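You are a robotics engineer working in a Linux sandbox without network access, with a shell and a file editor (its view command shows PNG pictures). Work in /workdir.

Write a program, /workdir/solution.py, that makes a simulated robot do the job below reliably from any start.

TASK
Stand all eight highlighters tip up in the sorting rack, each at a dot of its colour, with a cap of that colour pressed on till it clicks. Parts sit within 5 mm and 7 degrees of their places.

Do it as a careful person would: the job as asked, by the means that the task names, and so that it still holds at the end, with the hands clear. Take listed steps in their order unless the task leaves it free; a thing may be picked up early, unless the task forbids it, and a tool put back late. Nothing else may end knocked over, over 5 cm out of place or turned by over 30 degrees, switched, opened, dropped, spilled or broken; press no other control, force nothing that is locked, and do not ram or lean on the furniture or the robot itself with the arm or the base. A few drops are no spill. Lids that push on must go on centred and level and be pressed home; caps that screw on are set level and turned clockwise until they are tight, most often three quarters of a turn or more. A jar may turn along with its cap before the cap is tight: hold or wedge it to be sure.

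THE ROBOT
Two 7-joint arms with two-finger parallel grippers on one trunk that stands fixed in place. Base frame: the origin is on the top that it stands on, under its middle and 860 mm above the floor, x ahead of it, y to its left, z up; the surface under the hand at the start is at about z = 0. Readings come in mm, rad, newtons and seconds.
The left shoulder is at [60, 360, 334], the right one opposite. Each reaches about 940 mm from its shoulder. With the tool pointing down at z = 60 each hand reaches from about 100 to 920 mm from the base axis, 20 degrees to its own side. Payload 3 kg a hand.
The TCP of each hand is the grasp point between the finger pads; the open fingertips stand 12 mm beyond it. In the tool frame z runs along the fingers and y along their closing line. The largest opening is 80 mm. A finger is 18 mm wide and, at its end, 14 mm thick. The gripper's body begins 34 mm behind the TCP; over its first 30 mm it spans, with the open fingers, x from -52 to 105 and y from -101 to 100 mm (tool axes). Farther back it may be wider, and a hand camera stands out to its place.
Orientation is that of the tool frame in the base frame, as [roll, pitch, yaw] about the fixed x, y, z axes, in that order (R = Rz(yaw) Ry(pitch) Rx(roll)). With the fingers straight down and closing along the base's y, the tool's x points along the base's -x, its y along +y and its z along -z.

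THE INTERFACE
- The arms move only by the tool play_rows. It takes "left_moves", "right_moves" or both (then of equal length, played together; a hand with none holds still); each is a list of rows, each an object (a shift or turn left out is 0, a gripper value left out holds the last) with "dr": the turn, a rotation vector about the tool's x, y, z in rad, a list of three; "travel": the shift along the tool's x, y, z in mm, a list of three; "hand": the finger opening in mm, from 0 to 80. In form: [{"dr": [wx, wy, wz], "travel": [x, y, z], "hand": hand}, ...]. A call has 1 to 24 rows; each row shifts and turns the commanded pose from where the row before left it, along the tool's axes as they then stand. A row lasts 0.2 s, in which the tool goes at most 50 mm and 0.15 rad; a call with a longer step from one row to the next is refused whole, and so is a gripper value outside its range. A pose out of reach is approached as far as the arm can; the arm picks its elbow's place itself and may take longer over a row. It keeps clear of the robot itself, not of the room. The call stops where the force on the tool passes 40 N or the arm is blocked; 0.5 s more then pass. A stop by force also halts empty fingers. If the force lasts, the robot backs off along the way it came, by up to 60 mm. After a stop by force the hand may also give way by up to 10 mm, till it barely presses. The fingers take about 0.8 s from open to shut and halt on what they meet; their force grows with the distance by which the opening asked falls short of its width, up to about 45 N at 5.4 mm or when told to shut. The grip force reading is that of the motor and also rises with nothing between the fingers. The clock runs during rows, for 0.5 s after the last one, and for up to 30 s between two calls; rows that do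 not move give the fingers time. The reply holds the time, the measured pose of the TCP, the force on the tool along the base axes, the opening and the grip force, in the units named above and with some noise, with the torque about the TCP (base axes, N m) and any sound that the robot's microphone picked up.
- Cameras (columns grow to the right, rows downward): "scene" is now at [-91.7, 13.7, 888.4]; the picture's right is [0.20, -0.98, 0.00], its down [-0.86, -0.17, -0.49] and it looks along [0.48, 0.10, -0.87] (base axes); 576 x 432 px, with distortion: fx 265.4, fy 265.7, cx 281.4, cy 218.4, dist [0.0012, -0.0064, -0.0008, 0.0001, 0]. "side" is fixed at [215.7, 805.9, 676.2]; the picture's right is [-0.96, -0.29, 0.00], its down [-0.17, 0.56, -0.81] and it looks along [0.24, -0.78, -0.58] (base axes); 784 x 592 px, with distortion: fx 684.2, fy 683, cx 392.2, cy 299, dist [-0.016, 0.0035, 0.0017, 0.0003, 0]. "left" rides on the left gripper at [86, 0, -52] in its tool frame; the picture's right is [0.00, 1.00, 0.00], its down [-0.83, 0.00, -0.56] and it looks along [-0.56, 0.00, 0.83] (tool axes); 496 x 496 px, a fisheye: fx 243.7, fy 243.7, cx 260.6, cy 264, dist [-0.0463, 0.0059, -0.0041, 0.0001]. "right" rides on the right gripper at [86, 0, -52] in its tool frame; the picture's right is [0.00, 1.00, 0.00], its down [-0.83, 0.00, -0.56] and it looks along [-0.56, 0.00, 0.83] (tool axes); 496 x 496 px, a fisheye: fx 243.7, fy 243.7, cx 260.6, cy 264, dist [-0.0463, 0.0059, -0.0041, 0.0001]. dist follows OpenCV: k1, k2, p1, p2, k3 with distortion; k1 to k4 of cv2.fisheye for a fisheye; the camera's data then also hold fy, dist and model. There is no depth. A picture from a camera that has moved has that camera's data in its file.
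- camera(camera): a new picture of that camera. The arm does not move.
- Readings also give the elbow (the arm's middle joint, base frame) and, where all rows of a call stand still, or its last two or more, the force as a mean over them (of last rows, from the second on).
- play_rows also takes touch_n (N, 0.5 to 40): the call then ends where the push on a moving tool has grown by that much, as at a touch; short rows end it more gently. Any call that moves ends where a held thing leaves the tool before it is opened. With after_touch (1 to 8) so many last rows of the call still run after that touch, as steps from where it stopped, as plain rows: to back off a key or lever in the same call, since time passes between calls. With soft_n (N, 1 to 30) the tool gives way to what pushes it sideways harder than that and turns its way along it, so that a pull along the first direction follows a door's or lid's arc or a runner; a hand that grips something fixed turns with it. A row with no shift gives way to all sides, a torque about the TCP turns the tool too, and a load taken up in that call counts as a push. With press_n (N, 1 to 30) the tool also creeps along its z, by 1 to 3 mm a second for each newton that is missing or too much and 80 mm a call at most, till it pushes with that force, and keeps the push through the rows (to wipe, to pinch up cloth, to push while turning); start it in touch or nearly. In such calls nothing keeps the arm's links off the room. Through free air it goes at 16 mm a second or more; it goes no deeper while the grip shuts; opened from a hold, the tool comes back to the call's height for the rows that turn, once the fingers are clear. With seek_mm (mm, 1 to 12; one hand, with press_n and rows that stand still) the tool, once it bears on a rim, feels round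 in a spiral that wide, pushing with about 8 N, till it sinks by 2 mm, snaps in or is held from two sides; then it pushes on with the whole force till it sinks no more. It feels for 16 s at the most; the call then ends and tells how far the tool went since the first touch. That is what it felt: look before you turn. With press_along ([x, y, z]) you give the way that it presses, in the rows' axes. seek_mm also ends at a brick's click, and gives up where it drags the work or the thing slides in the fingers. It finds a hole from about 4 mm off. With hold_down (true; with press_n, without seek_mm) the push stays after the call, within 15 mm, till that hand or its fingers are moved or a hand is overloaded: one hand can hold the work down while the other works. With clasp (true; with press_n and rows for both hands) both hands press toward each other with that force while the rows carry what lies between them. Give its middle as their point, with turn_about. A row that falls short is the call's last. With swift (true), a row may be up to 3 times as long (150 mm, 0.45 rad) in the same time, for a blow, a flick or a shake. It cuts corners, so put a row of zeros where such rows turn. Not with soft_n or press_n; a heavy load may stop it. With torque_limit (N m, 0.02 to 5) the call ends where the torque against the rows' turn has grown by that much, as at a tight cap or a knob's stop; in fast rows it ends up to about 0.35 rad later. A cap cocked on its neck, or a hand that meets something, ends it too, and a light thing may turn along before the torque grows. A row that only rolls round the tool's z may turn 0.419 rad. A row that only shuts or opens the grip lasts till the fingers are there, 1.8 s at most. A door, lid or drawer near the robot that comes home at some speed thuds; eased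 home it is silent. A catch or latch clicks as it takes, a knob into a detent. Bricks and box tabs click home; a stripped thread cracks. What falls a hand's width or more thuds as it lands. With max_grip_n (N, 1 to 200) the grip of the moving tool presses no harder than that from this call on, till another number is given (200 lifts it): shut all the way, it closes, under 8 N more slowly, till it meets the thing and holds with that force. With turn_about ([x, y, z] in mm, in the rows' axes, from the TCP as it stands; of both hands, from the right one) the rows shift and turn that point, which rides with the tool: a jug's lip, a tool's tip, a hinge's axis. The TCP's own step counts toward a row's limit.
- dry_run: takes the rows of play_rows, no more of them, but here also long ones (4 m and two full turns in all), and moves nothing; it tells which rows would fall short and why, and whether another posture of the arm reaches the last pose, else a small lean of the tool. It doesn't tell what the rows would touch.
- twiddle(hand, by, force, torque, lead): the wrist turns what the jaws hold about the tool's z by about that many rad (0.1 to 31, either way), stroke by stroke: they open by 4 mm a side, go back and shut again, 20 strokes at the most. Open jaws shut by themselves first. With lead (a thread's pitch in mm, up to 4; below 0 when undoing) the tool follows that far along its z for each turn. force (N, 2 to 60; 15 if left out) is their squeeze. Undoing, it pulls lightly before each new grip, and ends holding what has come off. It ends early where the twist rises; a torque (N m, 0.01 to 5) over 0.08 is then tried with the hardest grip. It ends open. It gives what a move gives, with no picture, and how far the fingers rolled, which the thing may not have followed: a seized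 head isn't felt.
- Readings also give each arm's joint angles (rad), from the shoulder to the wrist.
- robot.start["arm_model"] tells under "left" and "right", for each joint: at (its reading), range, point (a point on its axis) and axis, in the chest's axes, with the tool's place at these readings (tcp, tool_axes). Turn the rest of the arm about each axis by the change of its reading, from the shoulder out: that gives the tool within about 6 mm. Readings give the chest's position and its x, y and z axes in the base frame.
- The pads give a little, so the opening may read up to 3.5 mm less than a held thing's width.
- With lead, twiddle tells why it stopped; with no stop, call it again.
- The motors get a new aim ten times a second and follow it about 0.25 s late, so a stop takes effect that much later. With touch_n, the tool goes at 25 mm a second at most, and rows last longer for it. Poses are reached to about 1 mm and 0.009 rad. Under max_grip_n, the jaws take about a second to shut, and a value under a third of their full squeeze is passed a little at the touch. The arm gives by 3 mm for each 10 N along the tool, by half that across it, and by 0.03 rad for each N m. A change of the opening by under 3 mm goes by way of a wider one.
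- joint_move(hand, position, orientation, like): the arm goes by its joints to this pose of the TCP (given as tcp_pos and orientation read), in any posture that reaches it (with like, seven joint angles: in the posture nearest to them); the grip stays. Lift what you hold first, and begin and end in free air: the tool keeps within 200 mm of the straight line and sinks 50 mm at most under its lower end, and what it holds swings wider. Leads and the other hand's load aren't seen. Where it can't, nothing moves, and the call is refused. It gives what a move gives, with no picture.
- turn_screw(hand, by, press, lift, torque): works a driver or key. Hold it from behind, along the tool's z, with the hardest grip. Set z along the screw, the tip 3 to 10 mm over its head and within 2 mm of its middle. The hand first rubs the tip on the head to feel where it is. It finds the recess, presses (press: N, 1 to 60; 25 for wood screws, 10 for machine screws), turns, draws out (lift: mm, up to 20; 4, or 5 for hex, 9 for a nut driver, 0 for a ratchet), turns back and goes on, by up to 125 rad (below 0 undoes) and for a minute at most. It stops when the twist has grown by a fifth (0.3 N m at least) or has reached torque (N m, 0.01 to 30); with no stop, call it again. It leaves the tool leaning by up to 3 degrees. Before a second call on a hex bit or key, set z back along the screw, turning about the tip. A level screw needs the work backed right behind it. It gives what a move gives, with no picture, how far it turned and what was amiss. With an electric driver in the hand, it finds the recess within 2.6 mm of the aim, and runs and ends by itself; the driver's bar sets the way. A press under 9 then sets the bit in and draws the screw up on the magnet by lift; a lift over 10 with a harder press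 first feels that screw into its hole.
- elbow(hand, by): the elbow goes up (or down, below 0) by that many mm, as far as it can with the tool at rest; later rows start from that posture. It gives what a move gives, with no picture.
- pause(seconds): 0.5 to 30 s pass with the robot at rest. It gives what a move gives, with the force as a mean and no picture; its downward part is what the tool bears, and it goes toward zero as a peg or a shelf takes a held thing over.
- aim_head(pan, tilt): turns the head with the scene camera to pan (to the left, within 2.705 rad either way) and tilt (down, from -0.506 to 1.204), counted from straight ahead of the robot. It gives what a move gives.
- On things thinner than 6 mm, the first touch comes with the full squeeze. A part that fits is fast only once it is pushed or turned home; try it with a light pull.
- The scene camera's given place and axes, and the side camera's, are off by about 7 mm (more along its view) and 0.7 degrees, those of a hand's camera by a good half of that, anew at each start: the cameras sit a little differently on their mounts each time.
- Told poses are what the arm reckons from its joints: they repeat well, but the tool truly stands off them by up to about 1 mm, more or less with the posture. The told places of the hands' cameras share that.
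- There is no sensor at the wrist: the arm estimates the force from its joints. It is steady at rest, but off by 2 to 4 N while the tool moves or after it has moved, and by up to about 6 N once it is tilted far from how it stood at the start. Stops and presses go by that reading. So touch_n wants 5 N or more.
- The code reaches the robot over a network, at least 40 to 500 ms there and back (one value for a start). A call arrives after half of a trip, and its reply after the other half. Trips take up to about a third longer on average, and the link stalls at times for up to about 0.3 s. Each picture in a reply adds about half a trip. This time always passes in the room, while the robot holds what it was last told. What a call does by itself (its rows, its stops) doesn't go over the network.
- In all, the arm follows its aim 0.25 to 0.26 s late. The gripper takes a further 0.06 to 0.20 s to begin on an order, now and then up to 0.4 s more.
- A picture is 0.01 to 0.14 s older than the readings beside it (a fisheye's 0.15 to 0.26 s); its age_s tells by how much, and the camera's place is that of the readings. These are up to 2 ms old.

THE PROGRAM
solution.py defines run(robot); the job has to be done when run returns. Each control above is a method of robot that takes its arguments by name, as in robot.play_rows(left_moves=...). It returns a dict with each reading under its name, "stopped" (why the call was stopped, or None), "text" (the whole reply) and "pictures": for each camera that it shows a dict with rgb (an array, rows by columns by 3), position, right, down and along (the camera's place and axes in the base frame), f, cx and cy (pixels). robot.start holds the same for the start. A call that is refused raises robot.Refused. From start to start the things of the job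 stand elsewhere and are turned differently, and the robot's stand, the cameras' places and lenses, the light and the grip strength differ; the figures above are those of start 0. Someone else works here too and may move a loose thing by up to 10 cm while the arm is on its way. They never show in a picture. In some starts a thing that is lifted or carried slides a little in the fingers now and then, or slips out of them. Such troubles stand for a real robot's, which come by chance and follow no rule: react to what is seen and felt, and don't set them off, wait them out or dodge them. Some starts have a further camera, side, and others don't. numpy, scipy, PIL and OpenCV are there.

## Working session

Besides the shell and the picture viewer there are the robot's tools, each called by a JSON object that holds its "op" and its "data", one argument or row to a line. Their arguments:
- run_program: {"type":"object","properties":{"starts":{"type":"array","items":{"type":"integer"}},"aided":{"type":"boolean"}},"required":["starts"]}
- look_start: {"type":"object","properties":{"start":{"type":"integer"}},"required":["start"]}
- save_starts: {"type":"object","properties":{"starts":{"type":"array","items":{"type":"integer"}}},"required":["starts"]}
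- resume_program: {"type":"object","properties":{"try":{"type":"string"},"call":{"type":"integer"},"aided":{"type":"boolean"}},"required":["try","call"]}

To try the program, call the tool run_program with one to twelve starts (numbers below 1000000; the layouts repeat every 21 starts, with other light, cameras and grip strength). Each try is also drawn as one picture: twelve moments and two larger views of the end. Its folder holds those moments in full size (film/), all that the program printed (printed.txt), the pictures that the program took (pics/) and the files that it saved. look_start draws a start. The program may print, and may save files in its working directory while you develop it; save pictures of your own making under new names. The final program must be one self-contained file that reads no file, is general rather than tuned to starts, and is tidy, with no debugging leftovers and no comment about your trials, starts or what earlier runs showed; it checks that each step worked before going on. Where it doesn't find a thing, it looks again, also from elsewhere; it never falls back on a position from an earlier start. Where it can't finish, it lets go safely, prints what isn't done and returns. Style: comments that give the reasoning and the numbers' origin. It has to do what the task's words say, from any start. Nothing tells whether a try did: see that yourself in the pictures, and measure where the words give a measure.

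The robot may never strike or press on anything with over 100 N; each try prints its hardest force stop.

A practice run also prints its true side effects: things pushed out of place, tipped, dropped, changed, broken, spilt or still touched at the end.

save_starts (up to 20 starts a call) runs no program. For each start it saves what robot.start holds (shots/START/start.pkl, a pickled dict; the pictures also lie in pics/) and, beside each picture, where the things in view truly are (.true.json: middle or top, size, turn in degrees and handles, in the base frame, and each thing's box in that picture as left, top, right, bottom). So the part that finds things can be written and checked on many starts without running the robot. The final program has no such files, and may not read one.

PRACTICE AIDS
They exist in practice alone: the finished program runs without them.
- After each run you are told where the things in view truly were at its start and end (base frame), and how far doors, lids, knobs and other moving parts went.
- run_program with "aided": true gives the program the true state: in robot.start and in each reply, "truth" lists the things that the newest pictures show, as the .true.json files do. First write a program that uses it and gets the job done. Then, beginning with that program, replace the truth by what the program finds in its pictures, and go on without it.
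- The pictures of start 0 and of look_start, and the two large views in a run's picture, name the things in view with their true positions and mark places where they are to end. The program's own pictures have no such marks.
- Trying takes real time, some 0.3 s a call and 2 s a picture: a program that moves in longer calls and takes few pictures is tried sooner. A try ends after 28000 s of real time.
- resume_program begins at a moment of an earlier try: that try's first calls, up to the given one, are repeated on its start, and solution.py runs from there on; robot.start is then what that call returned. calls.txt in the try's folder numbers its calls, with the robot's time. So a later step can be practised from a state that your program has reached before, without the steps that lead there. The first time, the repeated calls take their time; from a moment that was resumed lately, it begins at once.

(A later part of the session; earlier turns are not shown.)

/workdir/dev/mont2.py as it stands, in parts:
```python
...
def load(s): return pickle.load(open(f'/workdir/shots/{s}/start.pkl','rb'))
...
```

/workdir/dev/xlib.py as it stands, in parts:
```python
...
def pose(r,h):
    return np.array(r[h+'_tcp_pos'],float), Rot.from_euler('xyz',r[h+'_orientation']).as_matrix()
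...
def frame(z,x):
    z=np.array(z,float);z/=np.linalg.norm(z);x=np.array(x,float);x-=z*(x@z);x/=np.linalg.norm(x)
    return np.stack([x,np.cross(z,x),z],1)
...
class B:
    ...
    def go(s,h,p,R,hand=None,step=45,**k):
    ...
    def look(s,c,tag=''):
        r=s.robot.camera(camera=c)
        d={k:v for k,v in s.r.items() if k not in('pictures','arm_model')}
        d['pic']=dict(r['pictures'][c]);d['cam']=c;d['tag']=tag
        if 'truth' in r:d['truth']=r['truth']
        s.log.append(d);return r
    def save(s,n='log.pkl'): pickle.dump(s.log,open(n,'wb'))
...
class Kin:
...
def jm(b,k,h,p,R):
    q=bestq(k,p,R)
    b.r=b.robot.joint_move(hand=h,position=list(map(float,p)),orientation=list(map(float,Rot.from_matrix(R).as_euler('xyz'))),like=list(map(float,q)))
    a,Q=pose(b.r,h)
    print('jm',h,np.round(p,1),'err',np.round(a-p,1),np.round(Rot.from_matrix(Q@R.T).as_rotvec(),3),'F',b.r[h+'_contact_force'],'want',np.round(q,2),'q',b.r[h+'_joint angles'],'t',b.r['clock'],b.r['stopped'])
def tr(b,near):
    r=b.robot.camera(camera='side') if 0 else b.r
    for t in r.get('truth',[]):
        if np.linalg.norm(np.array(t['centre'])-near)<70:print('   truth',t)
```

View /workdir/view/a.png

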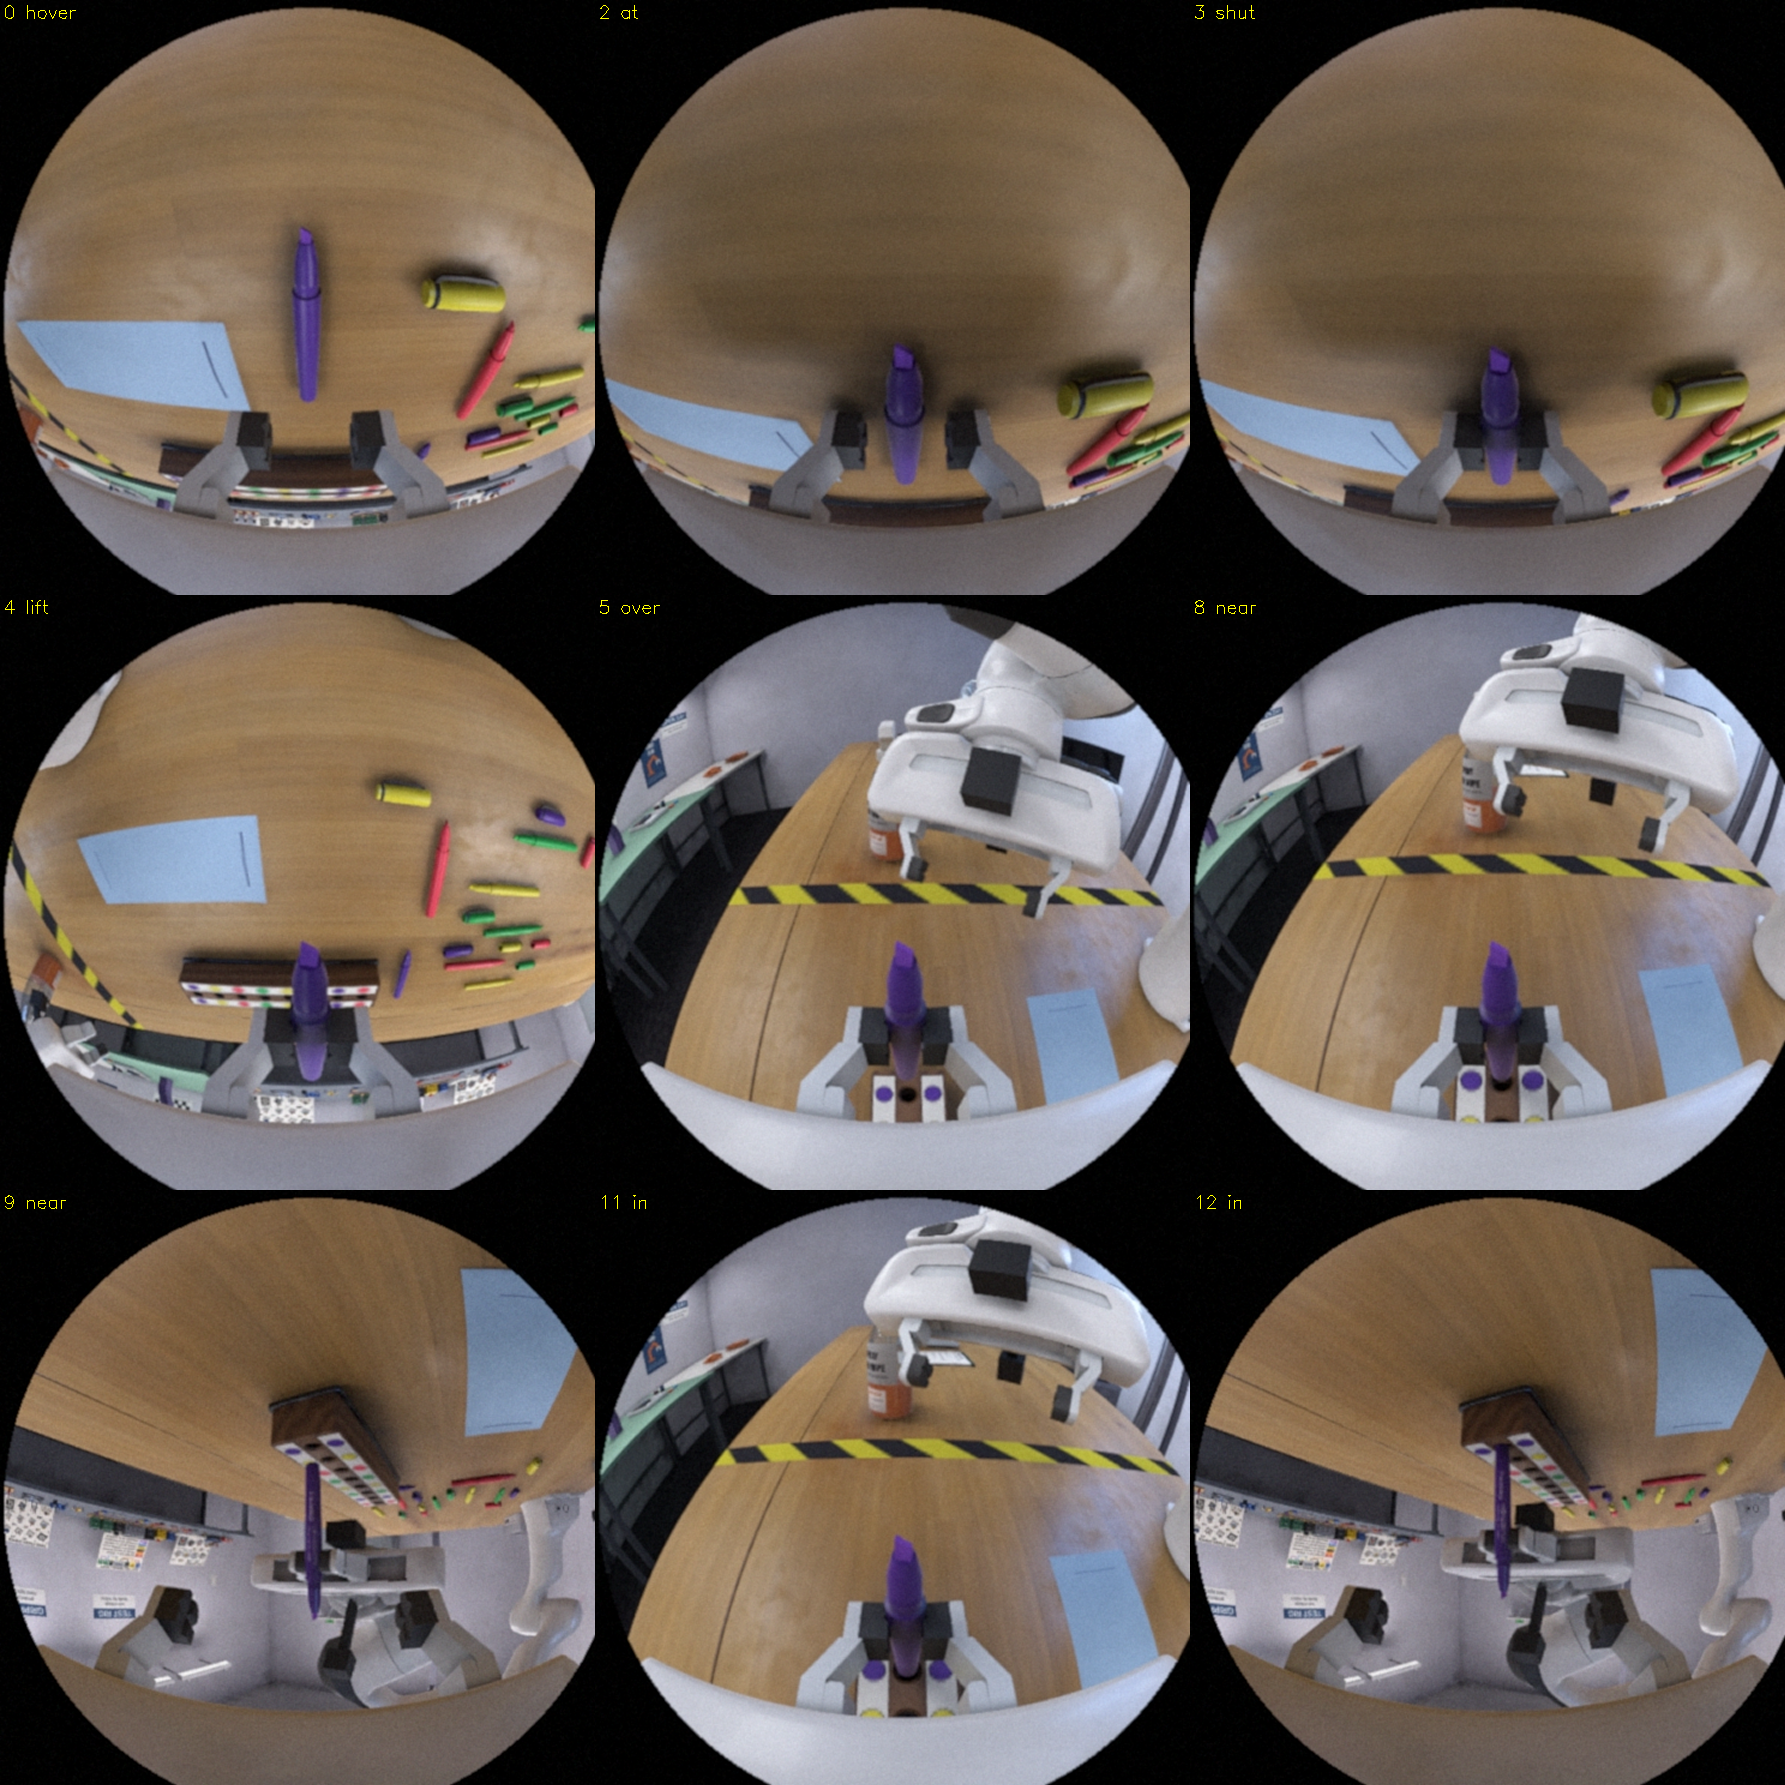

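```bash
cd /workdir; tail -5 runs/005_start0/calls.txt; cat dev/xlib.py > solution.py; cat >> solution.py <<'E'
def run(robot):
    b=B(robot);h='left'
    Z=np.array([0,0,1.]);th=np.radians(10)
    b.r=robot.pause(seconds=0.5)
    H=np.array([480,-269,0.])
    R2=frame([0,-np.cos(th),-np.sin(th)],Z)
    for dx,dy in [(0,8),(0,9),(0,10),(0,7.2),(-1,8),(1,8),(-2,8),(2,8)]:
        p,_=pose(b.r,h);p[2]=131
        b.go(h,p,R2)
        for i in range(2): b.go(h,H+Z*130+[dx,dy,0],R2)
        print('>>>',dx,dy)
        b.go(h,H+Z*115+[dx,dy,0],R2,touch_n=6,step=3)
    p,_=pose(b.r,h);p[2]=131
    b.go(h,p,R2)
    b.go(h,H+Z*127+[2,6,0],R2)
    t=b.r['clock']
    b.r=robot.play_rows(left_moves=[{}]*3,press_n=8,seek_mm=4,press_along=list(map(float,R2.T@-Z)));print(b.r['clock']-t,b.r['left_tcp_pos'],b.r['left_orientation'],b.r['text'].split('head pan')[1])
    b.look(h,'in');b.look('right','in');b.look('side','in');tr(b,H+Z*80)
    p,R=pose(b.r,h);p[2]=80
    b.go(h,p,R,touch_n=8,step=5);b.look(h,'in');b.look('right','in');b.look('side','in');tr(b,H+Z*80)
    b.r=robot.play_rows(left_moves=[{'hand':24},{},{}]);b.look(h,'in');b.look('right','in');b.look('side','in');tr(b,H+Z*80)
    b.save()
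E
```

```text
21 25.7 s camera
22 27.6 s play_rows
23 27.9 s camera
24 28.2 s camera
25 28.6 s camera
```

{"op": "resume_program", "data": {
  "try": "runs/005_start0",
  "call": 22,
  "aided": true
}}

```text
start 0: the program ran to its end; ended at 82 s after 47 calls; force stops 0; side effects: none; picture: runs/006_start0/film.png
truly, at the start (base frame, mm): highlighter middle [487.0, 38.0, 7.0], turned -175.0 degrees; highlighter middle [312.0, 146.0, 7.0], turned -2.0 degrees; highlighter middle [293.0, 36.0, 7.0], turned -174.0 degrees; highlighter middle [390.0, 210.0, 7.0], turned -176.0 degrees; highlighter middle [540.0, 240.0, 7.0], turned 90.0 degrees; highlighter middle [235.0, 185.0, 7.0], turned 1.0 degrees; highlighter middle [237.0, -102.0, 7.0], turned -90.0 degrees; highlighter middle [469.0, 170.0, 7.0], turned 180.0 degrees; highlighter cap middle [430.0, 114.0, 8.0], turned -172.0 degrees; highlighter cap middle [205.0, -20.0, 8.0], turned 1.0 degrees; highlighter cap middle [235.0, 292.0, 8.0], turned -81.0 degrees; highlighter cap middle [356.0, 117.0, 8.0], turned 7.0 degrees; highlighter cap middle [430.0, 220.0, 8.0], turned -177.0 degrees; highlighter cap middle [492.0, 301.0, 8.0], turned -176.0 degrees; highlighter cap middle [199.0, 169.0, 8.0], turned 3.0 degrees; highlighter cap middle [430.0, 300.0, 8.0], turned -177.0 degrees
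truly, at the end (base frame, mm): highlighter middle [487.0, 38.0, 7.0], turned -175.0 degrees; highlighter middle [312.0, 146.0, 7.0], turned -2.0 degrees; highlighter middle [293.0, 36.0, 7.0], turned -174.0 degrees; highlighter middle [390.0, 210.0, 7.0], turned -176.0 degrees; highlighter middle [540.0, 240.0, 7.0], turned 90.0 degrees; highlighter middle [235.0, 185.0, 7.0], turned 1.0 degrees; highlighter middle [480.0, -269.0, 72.0], turned -13.0 degrees; highlighter middle [469.0, 170.0, 7.0], turned 180.0 degrees; highlighter cap middle [430.0, 114.0, 8.0], turned -172.0 degrees; highlighter cap middle [205.0, -20.0, 8.0], turned 1.0 degrees; highlighter cap middle [235.0, 292.0, 8.0], turned -81.0 degrees; highlighter cap middle [356.0, 117.0, 8.0], turned 7.0 degrees; highlighter cap middle [430.0, 220.0, 8.0], turned -177.0 degrees; highlighter cap middle [492.0, 301.0, 8.0], turned -176.0 degrees; highlighter cap middle [199.0, 169.0, 8.0], turned 3.0 degrees; highlighter cap middle [430.0, 300.0, 8.0], turned -177.0 degrees
, 0.054, 1.737, 2.194, 0.934, 0.487] t 59.0 []
go left [ 478. -261.  130.] err [-0.5  0.1  0.3] [0.002 0.002 0.001] F [3.7, -0.4, 2.8] gap 12.0 q [0.806, 0.768, 0.056, 1.742, 2.208, 0.929, 0.48] t 60.0 []
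>>> -2 8
go left [ 478. -261.  115.] err [ 0.4 -0.1 -0.1] [-0.002 -0.004  0.003] F [3.5, 0.2, 4.4] gap 12.0 q [0.801, 0.805, 0.059, 1.723, 2.218, 0.941, 0.454] t 62.0 []
go left [ 478.4 -261.1  131. ] err [-0.6 -0.1  0.4] [-0.004 -0.001  0.001] F [1.9, -1.7, 0.4] gap 12.0 q [0.798, 0.768, 0.065, 1.742, 2.208, 0.93, 0.471] t 62.9 []
go left [ 482. -261.  130.] err [ 0.8  0.  -0.2] [ 0.003  0.001 -0.006] F [1.4, -1.6, 2.6] gap 12.0 q [0.796, 0.778, 0.059, 1.724, 2.185, 0.929, 0.492] t 63.9 []
go left [ 482. -261.  130.] err [ 0.4  0.  -0.3] [0.001 0.002 0.005] F [1.6, -2.2, 2.9] gap 12.0 q [0.796, 0.775, 0.063, 1.728, 2.199, 0.923, 0.483] t 64.9 []
>>> 2 8
STOP stopped in row 4 (left hand): the force on the tool changed by as much as was asked; the commanded pose now lies on the row's line, as far along as the tool got
go left [ 482. -261.  115.] err [-1.2 -0.3  8.6] [0.003 0.003 0.005] F [0.6, -0.8, 3.3] gap 12.0 q [0.794, 0.787, 0.066, 1.724, 2.203, 0.927, 0.475] t 66.5 []
go left [ 480.8 -261.3  131. ] err [ 0.5 -0.2  0.4] [-0.004 -0.007 -0.004] F [1.4, -0.2, 2.7] gap 12.0 q [0.792, 0.775, 0.066, 1.73, 2.192, 0.932, 0.475] t 67.4 []
go left [ 482. -263.  127.] err [ 0.9  1.1 -0.2] [-0.005  0.002 -0.004] F [0.9, 0.2, 2.8] gap 12.0 q [0.789, 0.789, 0.068, 1.717, 2.19, 0.935, 0.482] t 68.4 []
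6.699999999999989 [481.2, -261.6, 90.0] [3.023, -1.4, -1.461] , tilt: [0.197, 1.063]
stopped in row 3 (left hand): it sank and bears again, or is held from two sides; the commanded pose is now the measured one
   truth {'name': 'highlighter', 'centre': [481.0, -269.0, 73.0], 'size': [14.0, 14.0, 129.0], 'yaw': -13.0, 'tilt': 1, 'foot_top_z': [8.0, 137.0]}
STOP stopped in row 2 (left hand): the force on the tool changed by as much as was asked; the commanded pose now lies on the row's line, as far along as the tool got
go left [ 481.2 -261.6   80. ] err [ 0.1 -0.2 10. ] [ 0.002 -0.    -0.   ] F [0.5, 1.5, 2.5] gap 11.8 q [0.771, 0.871, 0.086, 1.676, 2.19, 0.951, 0.459] t 77.6 []
   truth {'name': 'highlighter', 'centre': [481.0, -269.0, 72.0], 'size': [14.0, 14.0, 129.0], 'yaw': -13.0, 'tilt': 1, 'foot_top_z': [8.0, 137.0]}
   truth {'name': 'highlighter', 'centre': [480.0, -269.0, 72.0], 'size': [14.0, 14.0, 129.0], 'yaw': -13.0, 'tilt': 0, 'foot_top_z': [8.0, 137.0]}
```

```bash
cd /workdir; grep -A2 ">>>" runs/006_start0/printed.txt | cut -c1-100 | grep -v -e "130\.\]" -e "131\. \]"; python3 - <<'E'
import pickle,cv2,numpy as np
L=pickle.load(open('runs/006_start0/log.pkl','rb'))
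a=cv2.resize(L[8]['pic']['rgb'][100:380,260:560],None,fx=3,fy=3,interpolation=cv2.INTER_CUBIC)
b=cv2.resize(L[7]['pic']['rgb'][160:440,100:400][::-1,::-1],None,fx=3,fy=3,interpolation=cv2.INTER_CUBIC)
cv2.imwrite('view/a.png',np.hstack([a,b])[...,::-1])
E
```

```text
>>> 0 8
go left [ 480. -261.  115.] err [ 0.6  0.3 -0.6] [-0.002 -0.001  0.003] F [2.7, -1.4, 3.9] gap 12.0 
--
>>> 0 9
go left [ 480. -260.  115.] err [ 0.   0.2 -0.2] [-0.004 -0.001  0.002] F [1.1, -1.3, 3.7] gap 12.0 
--
>>> 0 10
go left [ 480. -259.  115.] err [-0.4 -0.5 -0.9] [-0.002 -0.001  0.005] F [1.7, -0.2, 3.8] gap 12.0 
--
>>> 0 7.2
STOP stopped in row 4 (left hand): the force on the tool changed by as much as was asked; the comman
go left [ 480.  -261.8  115. ] err [-0.1 -0.2  8.8] [0.005 0.002 0.003] F [3.6, 1.2, 4.7] gap 12.0 q
--
>>> -1 8
go left [ 479. -261.  115.] err [0.  0.7 0. ] [ 0.003  0.001 -0.006] F [3.3, -0.1, 2.6] gap 12.0 q [
--
>>> 1 8
STOP stopped in row 3 (left hand): the force on the tool changed by as much as was asked; the comman
go left [ 481. -261.  115.] err [ 0.3 -0.3 10.1] [0.001 0.002 0.001] F [2.9, -1.0, 2.9] gap 12.0 q [
--
>>> -2 8
go left [ 478. -261.  115.] err [ 0.4 -0.1 -0.1] [-0.002 -0.004  0.003] F [3.5, 0.2, 4.4] gap 12.0 q
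--
>>> 2 8
STOP stopped in row 4 (left hand): the force on the tool changed by as much as was asked; the comman
go left [ 482. -261.  115.] err [-1.2 -0.3  8.6] [0.003 0.003 0.005] F [0.6, -0.8, 3.3] gap 12.0 q [
```

View /workdir/view/a.png

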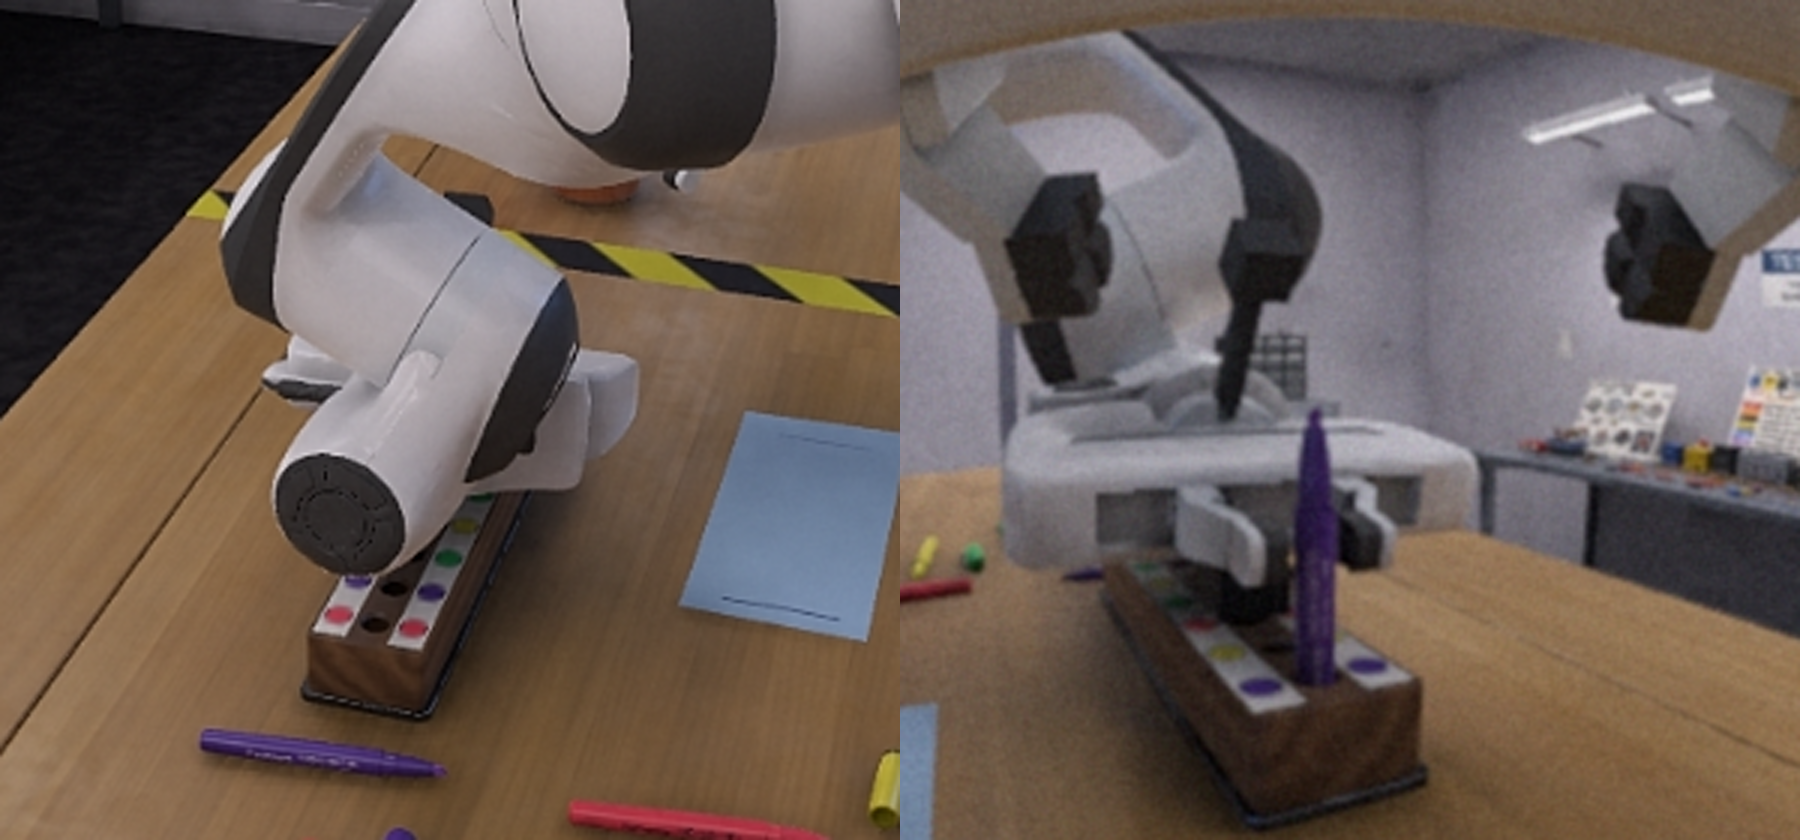

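```bash
cd /workdir; tail -2 runs/006_start0/calls.txt; cat >> dev/xlib.py <<'E'
def tail(b): print('   ',b.r['clock'],b.r['left_tcp_pos'],b.r['left_contact_force'],b.r['left_finger_gap'],repr(b.r['text'].split('head pan')[1][22:]),[k for k in b.r if not k.startswith(('left','right','chest','head'))])
E
cat dev/xlib.py > solution.py; cat >> solution.py <<'E'
def run(robot):
    b=B(robot);h='left';K={h:Kin(pickle.load(open('/workdir/shots/0/start.pkl','rb')),h) for h in('left','right')}
    print(list(robot.start))
    Z=np.array([0,0,1.]);th=np.radians(10)
    b.r=robot.pause(seconds=0.5)
    H=np.array([480,-269,0.])
    R2=frame([0,-np.cos(th),-np.sin(th)],Z)
    b.go(h,H+[0,45,110],R2);b.look(h,'back')
    b.go(h,H+[0,45,200],R2)
    a=np.radians(98);tip=np.array([np.cos(a),np.sin(a),0]);G=np.array([430,114,8.])+tip*2
    R=frame(-np.cos(th)*Z-np.sin(th)*tip,tip)
    jm(b,K[h],h,G+Z*150,R)
    b.go(h,G+Z*70,R,hand=32);b.look(h,'hover')
    b.go(h,G+Z*15,R)
    b.go(h,G+Z*7.5-tip*1,R,touch_n=6,step=5);b.look(h,'at')
    b.r=robot.play_rows(left_moves=[{'hand':0}]);tail(b);b.look(h,'shut');tr(b,G)
    b.go(h,G+Z*150,R);b.look(h,'lift');tr(b,G+Z*150)
    jm(b,K[h],h,H+Z*220+[0,8,0],R2);b.look(h,'over');b.look('right','over');tr(b,H+Z*200)
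    b.go(h,H+Z*172+[0,8,0],R2);b.look(h,'near');b.look('right','near');tr(b,H+Z*170)
    b.go(h,H+Z*115+[0,8,0],R2,touch_n=6,step=4);tail(b);b.look(h,'on');b.look('right','on');tr(b,H+Z*120)
    for f in (10,15,20,28):
        b.go(h,H+Z*110+[0,8,0],R2,touch_n=f,step=2);tail(b);b.look('right','on');tr(b,H+Z*120)
    b.look(h,'on')
    b.r=robot.play_rows(left_moves=[{'hand':32},{},{}]);b.look(h,'open');b.look('right','open');tr(b,H+Z*120)
    b.go(h,H+[0,50,130],R2);b.look(h,'back')
    b.save()
E
```

```text
68 81.0 s camera
69 81.4 s camera
```

{"op": "resume_program", "data": {
  "try": "runs/006_start0",
  "call": 66,
  "aided": true
}}

```text
start 0: the program ran to its end; ended at 125 s after 37 calls; force stops 0; side effects: none; picture: runs/007_start0/film.png
truly, at the start (base frame, mm): highlighter middle [487.0, 38.0, 7.0], turned -175.0 degrees; highlighter middle [312.0, 146.0, 7.0], turned -2.0 degrees; highlighter middle [293.0, 36.0, 7.0], turned -174.0 degrees; highlighter middle [390.0, 210.0, 7.0], turned -176.0 degrees; highlighter middle [540.0, 240.0, 7.0], turned 90.0 degrees; highlighter middle [235.0, 185.0, 7.0], turned 1.0 degrees; highlighter middle [237.0, -102.0, 7.0], turned -90.0 degrees; highlighter middle [469.0, 170.0, 7.0], turned 180.0 degrees; highlighter cap middle [430.0, 114.0, 8.0], turned -172.0 degrees; highlighter cap middle [205.0, -20.0, 8.0], turned 1.0 degrees; highlighter cap middle [235.0, 292.0, 8.0], turned -81.0 degrees; highlighter cap middle [356.0, 117.0, 8.0], turned 7.0 degrees; highlighter cap middle [430.0, 220.0, 8.0], turned -177.0 degrees; highlighter cap middle [492.0, 301.0, 8.0], turned -176.0 degrees; highlighter cap middle [199.0, 169.0, 8.0], turned 3.0 degrees; highlighter cap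 middle [430.0, 300.0, 8.0], turned -177.0 degrees
truly, at the end (base frame, mm): highlighter middle [487.0, 38.0, 7.0], turned -175.0 degrees; highlighter middle [312.0, 146.0, 7.0], turned -2.0 degrees; highlighter middle [293.0, 36.0, 7.0], turned -174.0 degrees; highlighter middle [390.0, 210.0, 7.0], turned -176.0 degrees; highlighter middle [540.0, 240.0, 7.0], turned 90.0 degrees; highlighter middle [235.0, 185.0, 7.0], turned 1.0 degrees; highlighter middle [480.0, -268.0, 72.0], turned -13.0 degrees; highlighter middle [469.0, 170.0, 7.0], turned 180.0 degrees; highlighter cap middle [478.0, -268.0, 128.0], turned -89.0 degrees; highlighter cap middle [205.0, -20.0, 8.0], turned 1.0 degrees; highlighter cap middle [235.0, 292.0, 8.0], turned -81.0 degrees; highlighter cap middle [356.0, 117.0, 8.0], turned 7.0 degrees; highlighter cap middle [430.0, 220.0, 8.0], turned -177.0 degrees; highlighter cap middle [492.0, 301.0, 8.0], turned -176.0 degrees; highlighter cap middle [199.0, 169.0, 8.0], turned 3.0 degrees; highlighter cap middle [430.0, 300.0, 8.0], turned -177.0 degrees
top_z': [8.0, 137.0]}
   truth {'name': 'highlighter cap', 'centre': [480.0, -268.0, 128.0], 'size': [16.0, 20.0, 48.0], 'yaw': -89.0, 'tilt': 1, 'foot_top_z': [104.0, 152.0]}
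STOP stopped in row 7 (left hand): the force on the tool changed by as much as was asked; the commanded pose now lies on the row's line, as far along as the tool got
go left [ 480. -261.  110.] err [ 0.1 -0.8 19.7] [-0.007  0.003 -0.005] F [1.0, -1.8, 5.9] gap 19.2 q [0.796, 0.778, 0.061, 1.73, 2.197, 0.939, 0.482] t 116.4 []
    116.4 [480.1, -261.8, 129.7] [1.0, -1.8, 5.9] 19.2 "\nstopped in row 7 (left hand): the force on the tool changed by as much as was asked; the commanded pose now lies on the row's line, as far along as the tool got" ['stopped', 'text', 'clock', 'stopped in row 7 (left hand)', 'truth', 'pictures']
   truth {'name': 'highlighter', 'centre': [481.0, -269.0, 72.0], 'size': [14.0, 14.0, 129.0], 'yaw': -13.0, 'tilt': 1, 'foot_top_z': [8.0, 137.0]}
   truth {'name': 'highlighter cap', 'centre': [480.0, -269.0, 128.0], 'size': [16.0, 20.0, 48.0], 'yaw': -89.0, 'tilt': 1, 'foot_top_z': [104.0, 152.0]}
STOP stopped in row 9 (left hand): the force on the tool changed by as much as was asked; the commanded pose now lies on the row's line, as far along as the tool got
go left [ 480. -261.  110.] err [ 0.6 -2.8 19.6] [-0.014 -0.006 -0.002] F [1.4, 0.1, 7.6] gap 19.2 q [0.791, 0.784, 0.07, 1.723, 2.204, 0.939, 0.466] t 119.5 []
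    119.5 [480.6, -263.8, 129.6] [1.4, 0.1, 7.6] 19.2 "\nstopped in row 9 (left hand): the force on the tool changed by as much as was asked; the commanded pose now lies on the row's line, as far along as the tool got" ['stopped', 'text', 'clock', 'stopped in row 9 (left hand)', 'truth', 'pictures']
   truth {'name': 'highlighter', 'centre': [482.0, -270.0, 72.0], 'size': [14.0, 14.0, 129.0], 'yaw': -13.0, 'tilt': 2, 'foot_top_z': [8.0, 137.0]}
   truth {'name': 'highlighter cap', 'centre': [480.0, -271.0, 128.0], 'size': [16.0, 20.0, 48.0], 'yaw': -89.0, 'tilt': 2, 'foot_top_z': [104.0, 152.0]}
   truth {'name': 'highlighter', 'centre': [480.0, -268.0, 72.0], 'size': [14.0, 14.0, 129.0], 'yaw': -13.0, 'tilt': 0, 'foot_top_z': [8.0, 137.0]}
   truth {'name': 'highlighter cap', 'centre': [478.0, -268.0, 128.0], 'size': [16.0, 20.0, 48.0], 'yaw': -89.0, 'tilt': 0, 'foot_top_z': [104.0, 152.0]}
go left [ 480. -219.  130.] err [-0.3 -0.5 -2. ] [ 0.001 -0.003 -0.005] F [1.9, -0.5, 2.4] gap 32.2 q [0.74, 0.709, 0.065, 1.861, 2.175, 0.99, 0.44] t 124.7 []
```

```bash
cd /workdir; sed -e "s/'size': [^]]*],//; s/the commanded pose now.*got//; s/ q \[.*\] t / t /" runs/007_start0/printed.txt | grep -v -e "'centre': \[\(487\|469\|390\|356\)" -e STOP | head -32 | cut -c1-330;  python3 - <<'E'
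import pickle,cv2,numpy as np
L=pickle.load(open('runs/007_start0/log.pkl','rb'))
ims=[]
for i,d in enumerate(L):
    if d['cam']=='left': im=d['pic']['rgb'][215:455,140:380]
    elif i in(8,10,11,12): im=d['pic']['rgb'][200:440,140:380][::-1,::-1]
    else: continue
    im=cv2.resize(im,None,fx=2,fy=2,interpolation=cv2.INTER_CUBIC);cv2.putText(im,f"{i} {d['tag']}",(3,18),0,0.6,(255,255,0),1);ims.append(im)
ims=ims[:16]
while len(ims)%4:ims.append(ims[0]*0)
cv2.imwrite('view/a.png',np.vstack([np.hstack(ims[i:i+4]) for i in range(0,len(ims),4)])[...,::-1])
E
```

```text
['stopped', 'text', 'clock', 'left_tcp_pos', 'left_orientation', 'left_contact_force', 'left_mean force', 'left_ft_torque', 'left_finger_gap', 'left_grasp_force', 'left_joint angles', 'left_elbow', 'right_tcp_pos', 'right_orientation', 'right_contact_force', 'right_mean force', 'right_ft_torque', 'right_finger_gap', 'right_grasp
go left [ 480. -224.  110.] err [ 0.   0.5 -0.5] [-0.007 -0.003  0.003] F [2.0, -1.0, 3.8] gap 23.8 t 82.7 []
go left [ 480. -224.  200.] err [ 0.  -0.3 -0.3] [ 0.007  0.002 -0.005] F [1.4, 0.6, 2.8] gap 23.8 t 84.5 []
jm left [429.7 116.  158. ] err [ 0.2  0.2 -0.1] [-0.    -0.     0.002] F [-0.6, -0.3, -0.9] want [ 0.72 -0.02 -0.14  2.65  0.33  0.41 -1.14] t 87.9 None
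go left [429.7 116.   78. ] err [-0.  -0.6  0.3] [-0.001 -0.001  0.003] F [0.8, 2.7, -0.5] gap 31.8 t 89.1 []
go left [429.7 116.   23. ] err [-0.7 -0.2 -0.4] [ 0.001 -0.001 -0.005] F [-1.5, 1.1, 0.7] gap 31.8 t 90.6 []
go left [429.9 115.   15.5] err [0.8 0.9 0. ] [-0.001  0.001  0.005] F [-0.8, 1.3, 0.2] gap 31.8 t 91.8 []
    93.5 [430.5, 115.9, 15.5] [-0.5, 1.2, -0.2] 19.4 '' ['stopped', 'text', 'clock', 'truth', 'pictures']
   truth {'name': 'highlighter cap', 'centre': [431.0, 114.0, 8.0],  'yaw': -174.0, 'tilt': 90, 'foot_top_z': [0.0, 16.0]}
go left [429.7 116.  158. ] err [ 0.6 -1.   0.1] [-0.001 -0.002 -0.003] F [-1.1, 1.7, -2.6] gap 19.4 t 96.2 []
   truth {'name': 'highlighter cap', 'centre': [431.0, 113.0, 151.0],  'yaw': -173.0, 'tilt': 90, 'foot_top_z': [142.0, 159.0]}
jm left [ 480. -261.  220.] err [0.  0.3 0.9] [ 0.    -0.002  0.002] F [1.7, -2.4, 2.0] want [0.84 0.59 0.02 1.8  2.15 0.87 0.61] t 102.8 None
   truth {'name': 'highlighter cap', 'centre': [480.0, -268.0, 219.0],  'yaw': -89.0, 'tilt': 1, 'foot_top_z': [194.0, 243.0]}
go left [ 480. -261.  172.] err [ 0.1 -0.2 -0.3] [-0.002 -0.003  0.002] F [3.6, -2.0, 3.6] gap 19.2 t 104.8 []
   truth {'name': 'highlighter cap', 'centre': [480.0, -269.0, 170.0],  'yaw': -89.0, 'tilt': 1, 'foot_top_z': [145.0, 194.0]}
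go left [ 480. -261.  115.] err [-0.2  0.5 15.6] [ 0.     0.007 -0.004] F [3.0, -1.0, 2.6] gap 19.2 t 109.0 []
    109.0 [479.8, -260.5, 130.6] [3.0, -1.0, 2.6] 19.2 "\nheard: snap\nstopped in row 13 (left hand): the force on the tool changed by as much as was asked; " ['stopped', 'text', 'clock', 'heard', 'stopped in row 13 (left hand)', 'truth', 'pictures']
   truth {'name': 'highlighter', 'centre': [481.0, -269.0, 73.0],  'yaw': -13.0, 'tilt': 1, 'foot_top_z': [8.0, 137.0]}
   truth {'name': 'highlighter cap', 'centre': [480.0, -268.0, 128.0],  'yaw': -89.0, 'tilt': 1, 'foot_top_z': [104.0, 153.0]}
go left [ 480. -261.  110.] err [-0.2 -0.2 20. ] [ 0.     0.006 -0.003] F [2.1, 0.1, 3.6] gap 19.2 t 111.5 []
    111.5 [479.8, -261.2, 130.0] [2.1, 0.1, 3.6] 19.2 "\nstopped in row 5 (left hand): the force on the tool changed by as much as was asked; " ['stopped', 'text', 'clock', 'stopped in row 5 (left hand)', 'truth', 'pictures']
   truth {'name': 'highlighter', 'centre': [481.0, -269.0, 72.0],  'yaw': -13.0, 'tilt': 1, 'foot_top_z': [8.0, 137.0]}
   truth {'name': 'highlighter cap', 'centre': [480.0, -268.0, 128.0],  'yaw': -89.0, 'tilt': 1, 'foot_top_z': [104.0, 152.0]}
go left [ 480. -261.  110.] err [-0.4 -0.2 19.9] [-0.002  0.002 -0.002] F [2.7, -1.5, 3.8] gap 19.2 t 113.9 []
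    113.9 [479.6, -261.2, 129.9] [2.7, -1.5, 3.8] 19.2 "\nstopped in row 6 (left hand): the force on the tool changed by as much as was asked; " ['stopped', 'text', 'clock', 'stopped in row 6 (left hand)', 'truth', 'pictures']
   truth {'name': 'highlighter', 'centre': [481.0, -268.0, 72.0],  'yaw': -13.0, 'tilt': 1, 'foot_top_z': [8.0, 137.0]}
   truth {'name': 'highlighter cap', 'centre': [480.0, -268.0, 128.0],  'yaw': -89.0, 'tilt': 1, 'foot_top_z': [104.0, 152.0]}
go left [ 480. -261.  110.] err [ 0.1 -0.8 19.7] [-0.007  0.003 -0.005] F [1.0, -1.8, 5.9] gap 19.2 t 116.4 []
    116.4 [480.1, -261.8, 129.7] [1.0, -1.8, 5.9] 19.2 "\nstopped in row 7 (left hand): the force on the tool changed by as much as was asked; " ['stopped', 'text', 'clock', 'stopped in row 7 (left hand)', 'truth', 'pictures']
   truth {'name': 'highlighter', 'centre': [481.0, -269.0, 72.0],  'yaw': -13.0, 'tilt': 1, 'foot_top_z': [8.0, 137.0]}
   truth {'name': 'highlighter cap', 'centre': [480.0, -269.0, 128.0],  'yaw': -89.0, 'tilt': 1, 'foot_top_z': [104.0, 152.0]}
go left [ 480. -261.  110.] err [ 0.6 -2.8 19.6] [-0.014 -0.006 -0.002] F [1.4, 0.1, 7.6] gap 19.2 t 119.5 []
```

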